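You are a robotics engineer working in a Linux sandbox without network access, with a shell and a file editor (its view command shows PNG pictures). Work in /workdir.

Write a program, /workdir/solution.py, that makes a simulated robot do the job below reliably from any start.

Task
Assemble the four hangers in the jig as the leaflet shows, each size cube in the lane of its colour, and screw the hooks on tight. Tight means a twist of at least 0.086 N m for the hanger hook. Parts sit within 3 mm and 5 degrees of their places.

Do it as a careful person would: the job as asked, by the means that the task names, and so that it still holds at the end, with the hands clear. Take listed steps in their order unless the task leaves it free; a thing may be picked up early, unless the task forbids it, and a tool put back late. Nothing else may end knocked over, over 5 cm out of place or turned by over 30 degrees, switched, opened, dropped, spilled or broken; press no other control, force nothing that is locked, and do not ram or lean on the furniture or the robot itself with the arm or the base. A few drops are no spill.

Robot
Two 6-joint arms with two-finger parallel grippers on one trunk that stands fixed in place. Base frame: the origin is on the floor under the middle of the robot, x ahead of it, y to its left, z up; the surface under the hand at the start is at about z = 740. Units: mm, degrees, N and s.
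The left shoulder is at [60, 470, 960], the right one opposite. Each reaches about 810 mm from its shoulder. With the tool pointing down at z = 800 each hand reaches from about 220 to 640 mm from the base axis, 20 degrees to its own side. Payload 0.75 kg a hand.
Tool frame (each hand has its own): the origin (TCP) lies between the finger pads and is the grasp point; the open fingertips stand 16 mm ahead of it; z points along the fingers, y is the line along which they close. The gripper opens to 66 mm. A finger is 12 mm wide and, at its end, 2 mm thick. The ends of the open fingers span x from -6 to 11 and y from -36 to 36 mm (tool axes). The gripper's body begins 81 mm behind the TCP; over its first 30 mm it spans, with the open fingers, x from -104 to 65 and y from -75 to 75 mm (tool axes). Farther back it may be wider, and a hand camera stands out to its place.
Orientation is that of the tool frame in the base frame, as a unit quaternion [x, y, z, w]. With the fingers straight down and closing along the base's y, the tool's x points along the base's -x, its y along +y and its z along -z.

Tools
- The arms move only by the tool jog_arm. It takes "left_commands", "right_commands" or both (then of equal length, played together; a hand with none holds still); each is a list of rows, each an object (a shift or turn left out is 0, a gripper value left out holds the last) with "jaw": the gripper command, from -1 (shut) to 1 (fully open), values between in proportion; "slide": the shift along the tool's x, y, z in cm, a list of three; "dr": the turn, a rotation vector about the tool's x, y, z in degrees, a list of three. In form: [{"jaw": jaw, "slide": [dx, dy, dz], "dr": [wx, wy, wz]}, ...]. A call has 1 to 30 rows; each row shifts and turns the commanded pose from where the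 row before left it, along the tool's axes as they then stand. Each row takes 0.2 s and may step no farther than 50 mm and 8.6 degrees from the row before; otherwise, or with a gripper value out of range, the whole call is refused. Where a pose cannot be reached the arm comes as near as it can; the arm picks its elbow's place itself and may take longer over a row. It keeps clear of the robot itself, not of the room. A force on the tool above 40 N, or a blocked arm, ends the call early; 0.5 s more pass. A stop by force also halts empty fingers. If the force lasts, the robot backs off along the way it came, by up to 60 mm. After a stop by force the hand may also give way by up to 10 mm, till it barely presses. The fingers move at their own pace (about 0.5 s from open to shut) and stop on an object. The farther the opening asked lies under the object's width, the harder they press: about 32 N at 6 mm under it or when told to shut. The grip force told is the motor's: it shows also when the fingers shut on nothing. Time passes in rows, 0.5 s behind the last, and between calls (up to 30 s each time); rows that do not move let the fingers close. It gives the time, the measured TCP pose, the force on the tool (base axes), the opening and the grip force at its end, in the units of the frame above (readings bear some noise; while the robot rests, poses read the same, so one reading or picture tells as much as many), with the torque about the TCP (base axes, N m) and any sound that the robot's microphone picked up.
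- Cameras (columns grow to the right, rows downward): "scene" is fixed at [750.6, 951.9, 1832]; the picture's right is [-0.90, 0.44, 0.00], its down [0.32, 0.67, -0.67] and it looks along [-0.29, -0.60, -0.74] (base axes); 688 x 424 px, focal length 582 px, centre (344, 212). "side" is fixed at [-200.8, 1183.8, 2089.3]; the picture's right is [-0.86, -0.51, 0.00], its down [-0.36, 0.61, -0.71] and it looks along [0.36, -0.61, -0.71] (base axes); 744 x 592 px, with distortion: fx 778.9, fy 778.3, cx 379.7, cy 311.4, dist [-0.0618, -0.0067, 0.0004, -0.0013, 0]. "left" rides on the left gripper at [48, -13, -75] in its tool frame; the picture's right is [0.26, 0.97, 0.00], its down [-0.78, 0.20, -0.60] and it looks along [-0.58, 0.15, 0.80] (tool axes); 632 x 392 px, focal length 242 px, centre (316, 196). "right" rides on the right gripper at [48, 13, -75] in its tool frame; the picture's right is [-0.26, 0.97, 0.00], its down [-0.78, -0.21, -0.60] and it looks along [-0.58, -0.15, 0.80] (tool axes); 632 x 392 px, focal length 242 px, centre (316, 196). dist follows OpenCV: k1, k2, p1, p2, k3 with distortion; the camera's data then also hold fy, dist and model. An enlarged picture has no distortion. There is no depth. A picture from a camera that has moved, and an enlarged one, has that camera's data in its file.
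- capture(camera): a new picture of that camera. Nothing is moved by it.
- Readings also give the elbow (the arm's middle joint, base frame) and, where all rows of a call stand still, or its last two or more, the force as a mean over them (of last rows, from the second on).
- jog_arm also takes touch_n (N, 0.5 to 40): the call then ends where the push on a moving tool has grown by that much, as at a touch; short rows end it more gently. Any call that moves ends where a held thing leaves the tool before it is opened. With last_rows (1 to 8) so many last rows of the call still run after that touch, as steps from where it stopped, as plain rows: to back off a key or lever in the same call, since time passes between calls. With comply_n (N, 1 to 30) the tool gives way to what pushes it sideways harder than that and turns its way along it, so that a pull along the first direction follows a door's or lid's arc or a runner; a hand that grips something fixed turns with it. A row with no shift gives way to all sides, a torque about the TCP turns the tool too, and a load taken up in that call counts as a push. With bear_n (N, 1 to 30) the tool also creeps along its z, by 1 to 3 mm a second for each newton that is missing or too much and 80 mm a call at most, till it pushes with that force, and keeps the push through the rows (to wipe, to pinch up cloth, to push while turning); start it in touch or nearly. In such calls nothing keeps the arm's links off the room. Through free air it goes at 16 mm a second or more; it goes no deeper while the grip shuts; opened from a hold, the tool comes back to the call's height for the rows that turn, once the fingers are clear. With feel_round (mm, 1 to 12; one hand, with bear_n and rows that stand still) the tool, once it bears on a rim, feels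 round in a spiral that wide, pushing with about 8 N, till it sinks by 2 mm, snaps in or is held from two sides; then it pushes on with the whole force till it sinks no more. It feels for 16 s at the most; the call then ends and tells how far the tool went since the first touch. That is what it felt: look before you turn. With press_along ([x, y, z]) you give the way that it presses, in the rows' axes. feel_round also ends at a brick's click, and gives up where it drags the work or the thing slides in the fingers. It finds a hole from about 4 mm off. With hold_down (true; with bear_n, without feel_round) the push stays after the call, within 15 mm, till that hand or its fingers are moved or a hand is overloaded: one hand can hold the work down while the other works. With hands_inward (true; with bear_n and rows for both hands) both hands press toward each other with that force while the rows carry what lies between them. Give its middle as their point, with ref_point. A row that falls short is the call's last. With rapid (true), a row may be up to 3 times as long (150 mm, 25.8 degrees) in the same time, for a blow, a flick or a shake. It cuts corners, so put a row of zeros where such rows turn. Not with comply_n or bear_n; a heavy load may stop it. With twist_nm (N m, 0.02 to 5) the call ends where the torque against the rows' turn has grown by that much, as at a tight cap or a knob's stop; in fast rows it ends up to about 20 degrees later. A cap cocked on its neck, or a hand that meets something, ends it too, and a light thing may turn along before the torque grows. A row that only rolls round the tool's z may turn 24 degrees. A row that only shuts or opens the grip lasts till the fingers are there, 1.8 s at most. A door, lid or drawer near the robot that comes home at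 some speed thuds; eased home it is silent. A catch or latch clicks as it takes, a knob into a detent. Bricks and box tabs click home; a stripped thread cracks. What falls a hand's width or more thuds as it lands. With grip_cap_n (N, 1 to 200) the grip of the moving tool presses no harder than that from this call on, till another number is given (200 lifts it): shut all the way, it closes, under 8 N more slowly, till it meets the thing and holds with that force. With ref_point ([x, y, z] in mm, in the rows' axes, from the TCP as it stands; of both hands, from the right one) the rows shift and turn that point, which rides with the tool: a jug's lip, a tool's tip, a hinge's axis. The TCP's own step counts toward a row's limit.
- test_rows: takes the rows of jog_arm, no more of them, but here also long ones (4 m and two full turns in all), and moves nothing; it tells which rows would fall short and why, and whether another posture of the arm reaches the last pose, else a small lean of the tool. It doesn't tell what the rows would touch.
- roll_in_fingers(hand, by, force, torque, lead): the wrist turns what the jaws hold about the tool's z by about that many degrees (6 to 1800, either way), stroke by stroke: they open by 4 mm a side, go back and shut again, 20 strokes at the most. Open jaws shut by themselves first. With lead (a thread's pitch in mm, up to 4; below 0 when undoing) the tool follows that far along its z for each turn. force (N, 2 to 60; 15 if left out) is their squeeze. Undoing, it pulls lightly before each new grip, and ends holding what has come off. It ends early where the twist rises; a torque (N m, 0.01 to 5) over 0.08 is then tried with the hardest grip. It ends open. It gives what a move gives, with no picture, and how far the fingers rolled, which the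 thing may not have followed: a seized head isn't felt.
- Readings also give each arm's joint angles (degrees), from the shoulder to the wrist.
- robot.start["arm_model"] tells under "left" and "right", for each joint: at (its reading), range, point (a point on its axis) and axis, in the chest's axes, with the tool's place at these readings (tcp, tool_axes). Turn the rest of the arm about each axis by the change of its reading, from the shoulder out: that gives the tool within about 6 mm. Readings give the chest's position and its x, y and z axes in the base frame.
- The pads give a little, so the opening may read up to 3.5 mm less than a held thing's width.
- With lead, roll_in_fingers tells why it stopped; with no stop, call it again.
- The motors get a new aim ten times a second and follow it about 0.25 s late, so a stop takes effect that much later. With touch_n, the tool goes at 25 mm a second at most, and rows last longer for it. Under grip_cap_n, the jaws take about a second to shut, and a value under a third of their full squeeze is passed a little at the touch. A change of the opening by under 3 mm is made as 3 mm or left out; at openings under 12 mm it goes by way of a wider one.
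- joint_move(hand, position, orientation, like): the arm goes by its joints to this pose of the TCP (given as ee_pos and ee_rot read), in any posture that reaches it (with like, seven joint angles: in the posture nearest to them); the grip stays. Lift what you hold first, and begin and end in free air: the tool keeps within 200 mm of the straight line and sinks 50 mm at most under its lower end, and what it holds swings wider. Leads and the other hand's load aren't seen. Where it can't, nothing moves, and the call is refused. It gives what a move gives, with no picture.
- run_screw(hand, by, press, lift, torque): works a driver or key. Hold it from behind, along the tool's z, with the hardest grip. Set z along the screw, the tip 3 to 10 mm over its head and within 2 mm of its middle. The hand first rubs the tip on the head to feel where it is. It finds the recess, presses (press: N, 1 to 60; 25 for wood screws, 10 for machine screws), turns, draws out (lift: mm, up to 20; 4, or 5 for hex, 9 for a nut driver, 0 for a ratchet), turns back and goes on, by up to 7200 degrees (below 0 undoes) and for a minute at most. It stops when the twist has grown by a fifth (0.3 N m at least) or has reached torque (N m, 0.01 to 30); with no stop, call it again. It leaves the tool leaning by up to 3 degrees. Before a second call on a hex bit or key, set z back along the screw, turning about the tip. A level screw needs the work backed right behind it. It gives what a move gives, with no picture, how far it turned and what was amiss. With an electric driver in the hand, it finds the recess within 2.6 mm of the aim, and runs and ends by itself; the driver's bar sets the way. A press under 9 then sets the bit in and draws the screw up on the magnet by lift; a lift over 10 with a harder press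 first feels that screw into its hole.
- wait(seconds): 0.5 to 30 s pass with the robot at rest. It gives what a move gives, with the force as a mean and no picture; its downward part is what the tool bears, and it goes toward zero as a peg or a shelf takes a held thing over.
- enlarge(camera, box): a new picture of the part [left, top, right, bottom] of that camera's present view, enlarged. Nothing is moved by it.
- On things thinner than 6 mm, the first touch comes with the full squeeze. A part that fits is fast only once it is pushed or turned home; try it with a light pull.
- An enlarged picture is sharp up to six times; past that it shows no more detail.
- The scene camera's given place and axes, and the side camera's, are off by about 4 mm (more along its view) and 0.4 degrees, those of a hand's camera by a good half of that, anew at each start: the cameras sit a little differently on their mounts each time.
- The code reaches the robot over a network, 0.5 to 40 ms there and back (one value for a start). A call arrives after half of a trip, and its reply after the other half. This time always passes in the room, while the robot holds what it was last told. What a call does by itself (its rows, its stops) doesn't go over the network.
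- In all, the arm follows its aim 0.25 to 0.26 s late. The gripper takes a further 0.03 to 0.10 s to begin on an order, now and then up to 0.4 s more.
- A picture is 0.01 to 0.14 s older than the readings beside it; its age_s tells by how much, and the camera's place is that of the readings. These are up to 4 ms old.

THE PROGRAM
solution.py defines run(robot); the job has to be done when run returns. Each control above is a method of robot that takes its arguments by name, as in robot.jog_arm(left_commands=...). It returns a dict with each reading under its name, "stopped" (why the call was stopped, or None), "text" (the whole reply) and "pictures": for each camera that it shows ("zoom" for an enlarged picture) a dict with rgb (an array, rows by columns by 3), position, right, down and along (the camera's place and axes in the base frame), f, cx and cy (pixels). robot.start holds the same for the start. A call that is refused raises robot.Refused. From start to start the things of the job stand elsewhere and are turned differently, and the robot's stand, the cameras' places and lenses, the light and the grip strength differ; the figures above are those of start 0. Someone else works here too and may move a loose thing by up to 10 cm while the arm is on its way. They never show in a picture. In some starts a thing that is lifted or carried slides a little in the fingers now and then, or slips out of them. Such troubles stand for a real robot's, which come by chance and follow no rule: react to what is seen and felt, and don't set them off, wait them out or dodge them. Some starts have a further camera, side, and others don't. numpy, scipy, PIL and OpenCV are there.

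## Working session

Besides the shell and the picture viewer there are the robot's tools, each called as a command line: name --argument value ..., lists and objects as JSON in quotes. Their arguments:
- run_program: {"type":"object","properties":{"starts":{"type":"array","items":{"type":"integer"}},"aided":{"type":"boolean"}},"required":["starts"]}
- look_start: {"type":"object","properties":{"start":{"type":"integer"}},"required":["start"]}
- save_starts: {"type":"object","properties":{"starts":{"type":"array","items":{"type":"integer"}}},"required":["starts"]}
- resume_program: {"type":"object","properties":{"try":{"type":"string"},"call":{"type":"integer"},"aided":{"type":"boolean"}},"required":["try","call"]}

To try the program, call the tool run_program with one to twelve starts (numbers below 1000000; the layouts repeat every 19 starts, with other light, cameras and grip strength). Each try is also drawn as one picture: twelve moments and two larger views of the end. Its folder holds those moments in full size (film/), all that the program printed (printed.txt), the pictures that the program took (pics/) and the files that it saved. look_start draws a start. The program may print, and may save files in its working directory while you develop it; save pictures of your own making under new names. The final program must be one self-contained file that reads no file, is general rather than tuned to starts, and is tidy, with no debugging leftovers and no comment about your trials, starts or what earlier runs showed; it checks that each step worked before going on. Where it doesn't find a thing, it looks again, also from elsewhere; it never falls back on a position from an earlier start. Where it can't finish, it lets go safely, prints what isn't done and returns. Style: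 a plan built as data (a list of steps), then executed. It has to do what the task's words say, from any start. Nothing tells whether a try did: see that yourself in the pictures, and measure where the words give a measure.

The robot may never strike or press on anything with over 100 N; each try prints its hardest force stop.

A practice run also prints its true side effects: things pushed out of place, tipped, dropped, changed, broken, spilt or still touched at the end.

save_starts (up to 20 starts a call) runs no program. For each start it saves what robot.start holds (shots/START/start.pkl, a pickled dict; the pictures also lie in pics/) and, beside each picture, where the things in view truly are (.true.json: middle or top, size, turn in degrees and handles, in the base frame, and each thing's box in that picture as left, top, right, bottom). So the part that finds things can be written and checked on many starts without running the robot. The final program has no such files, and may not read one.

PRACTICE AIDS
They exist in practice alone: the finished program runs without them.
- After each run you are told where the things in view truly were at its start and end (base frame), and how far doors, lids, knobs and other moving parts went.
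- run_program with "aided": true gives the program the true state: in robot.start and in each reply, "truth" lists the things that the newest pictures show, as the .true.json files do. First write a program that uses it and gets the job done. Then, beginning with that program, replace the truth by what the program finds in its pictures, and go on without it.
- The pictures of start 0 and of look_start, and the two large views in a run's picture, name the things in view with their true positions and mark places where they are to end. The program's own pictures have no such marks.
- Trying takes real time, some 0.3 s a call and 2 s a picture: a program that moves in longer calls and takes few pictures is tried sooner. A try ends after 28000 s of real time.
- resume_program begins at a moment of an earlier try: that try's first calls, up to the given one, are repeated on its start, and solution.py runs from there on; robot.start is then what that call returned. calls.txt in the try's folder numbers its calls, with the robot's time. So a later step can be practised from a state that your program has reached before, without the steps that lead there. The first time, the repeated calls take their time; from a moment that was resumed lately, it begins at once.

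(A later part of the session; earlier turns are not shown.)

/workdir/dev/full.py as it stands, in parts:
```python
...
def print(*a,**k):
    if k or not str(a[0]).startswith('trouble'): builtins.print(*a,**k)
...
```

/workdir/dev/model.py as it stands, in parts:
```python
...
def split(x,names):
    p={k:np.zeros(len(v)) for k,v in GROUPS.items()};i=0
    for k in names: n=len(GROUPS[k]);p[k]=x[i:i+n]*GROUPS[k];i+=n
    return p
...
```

View /workdir/runs/073_start1012/film.png

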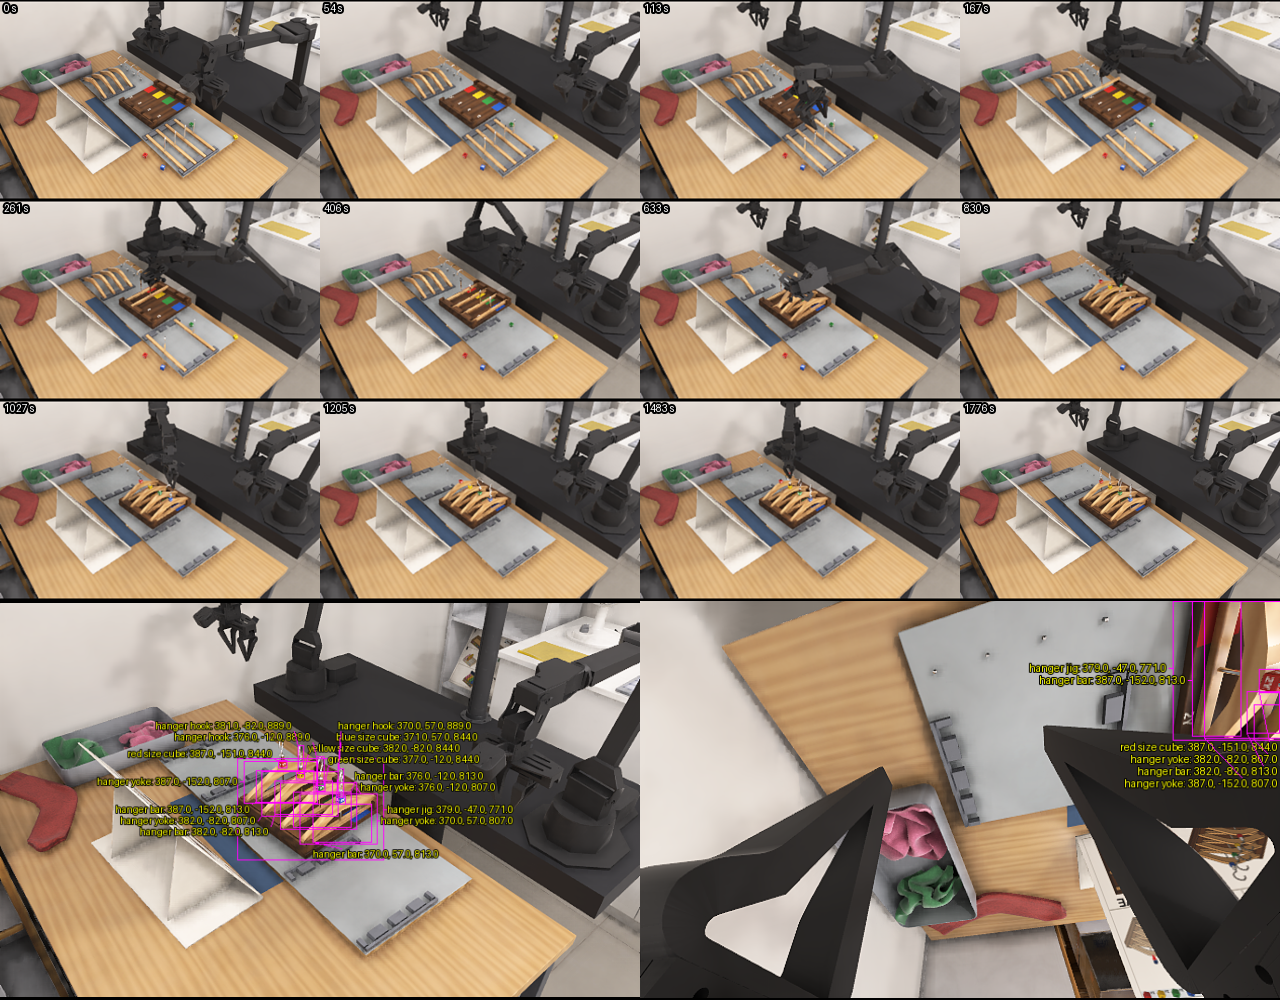

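```bash
cd /workdir; ls runs/073_start1010/film; python3 - <<'E'
from PIL import Image
import glob,json,numpy as np
ims=[]
for s in (1010,1011,1012,1013):
    fs=sorted(glob.glob(f'runs/073_start{s}/film/*.png')+glob.glob(f'runs/073_start{s}/film/*.jpg'))
    print(s,[f.split('/')[-1] for f in fs][-4:],Image.open(fs[-1]).size)
    z=sorted(glob.glob(f'runs/073_start{s}/pics/*.png')+glob.glob(f'runs/073_start{s}/pics/*.jpg'));print(len(z),z[-3:])
E
cmp solution.py runs/073_start1010/solution.py && echo same; grep -n -i "open(\|pickle\|truth\|debug\|trial\|start [0-9]" solution.py
```

```text
00_0s.png
01_57s.png
02_113s.png
03_169s.png
04_276s.png
05_437s.png
06_673s.png
07_890s.png
08_1102s.png
09_1293s.png
10_1595s.png
11_1904s.png
1010 ['08_1102s.png', '09_1293s.png', '10_1595s.png', '11_1904s.png'] (640, 400)
375 ['runs/073_start1010/pics/984_zoom.png', 'runs/073_start1010/pics/986_zoom.png', 'runs/073_start1010/pics/987_right.png']
1011 ['08_1011s.png', '09_1249s.png', '10_1460s.png', '11_1758s.png'] (640, 400)
315 ['runs/073_start1011/pics/996_right.png', 'runs/073_start1011/pics/998_zoom.png', 'runs/073_start1011/pics/999_right.png']
1012 ['08_1027s.png', '09_1205s.png', '10_1483s.png', '11_1776s.png'] (640, 400)
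324 ['runs/073_start1012/pics/983_zoom.png', 'runs/073_start1012/pics/985_zoom.png', 'runs/073_start1012/pics/986_right.png']
1013 ['08_1051s.png', '09_1229s.png', '10_1513s.png', '11_1689s.png'] (640, 400)
302 ['runs/073_start1013/pics/988_right.png', 'runs/073_start1013/pics/992_zoom.png', 'runs/073_start1013/pics/993_right.png']
same
1968:        def trial(hold, drop, across, down, turn):
1975:        still = trial(arm.grasp, 0, 0.7, 0.7, 0.7)
1976:        slides = [trial(arm.grasp, *guess) for guess in ((4, 1, 3, 3), (11, 1.5, 3.5, 5), (19, 2, 3.5, 7))]
1978:            slides.append(trial(arm.hold, 0, 1.5, 2, 3))
2186:        how, trial = HANDLING[arm.load.kind], shifted(goal, spot)
2187:        arm.settle(raised(trial, how.entry + 3.5) @ inv(arm.hold), how.play, apply(arm.hold, how.lead))
2189:        self.lower(arm, trial, how.entry - depth)
```

```bash
cd /workdir; python3 - <<'E'
from PIL import Image
import glob
W=Image.new('RGB',(1500,1600),'white')
for i,s in enumerate((1010,1011,1012,1013)):
    f=sorted(glob.glob(f'runs/073_start{s}/film/*.png'))[-1]
    W.paste(Image.open(f).crop((205,120,425,266)).resize((600,400),Image.LANCZOS),(0,400*i))
    z=sorted(glob.glob(f'runs/073_start{s}/pics/*_right.png'),key=lambda p:int(p.split('/')[-1].split('_')[0]))
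    W.paste(Image.open(z[-1]).resize((645,400)),(610,400*i));print(z[-1])
W.crop((0,0,1255,1600)).save('/tmp/ends.png')
E
```

```text
runs/073_start1010/pics/1366_right.png
runs/073_start1011/pics/1239_right.png
runs/073_start1012/pics/1216_right.png
runs/073_start1013/pics/1211_right.png
```

View /tmp/ends.png

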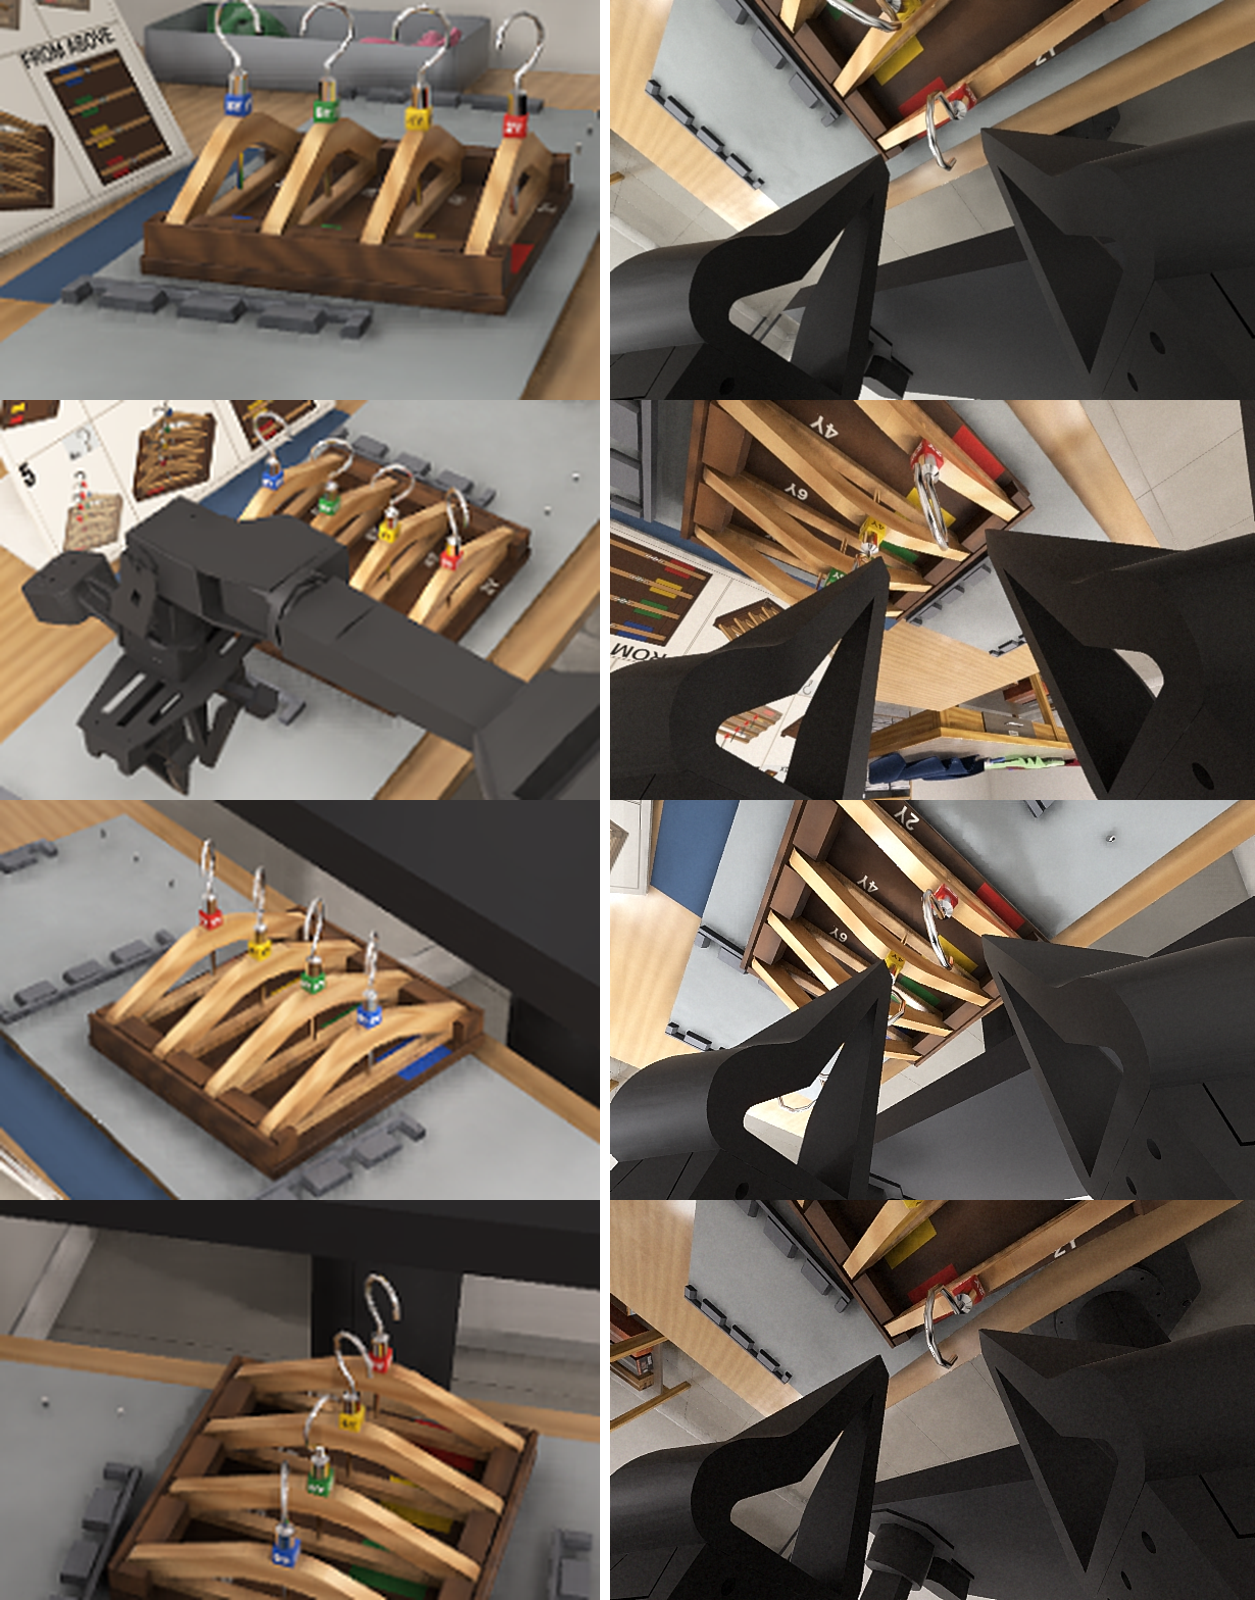

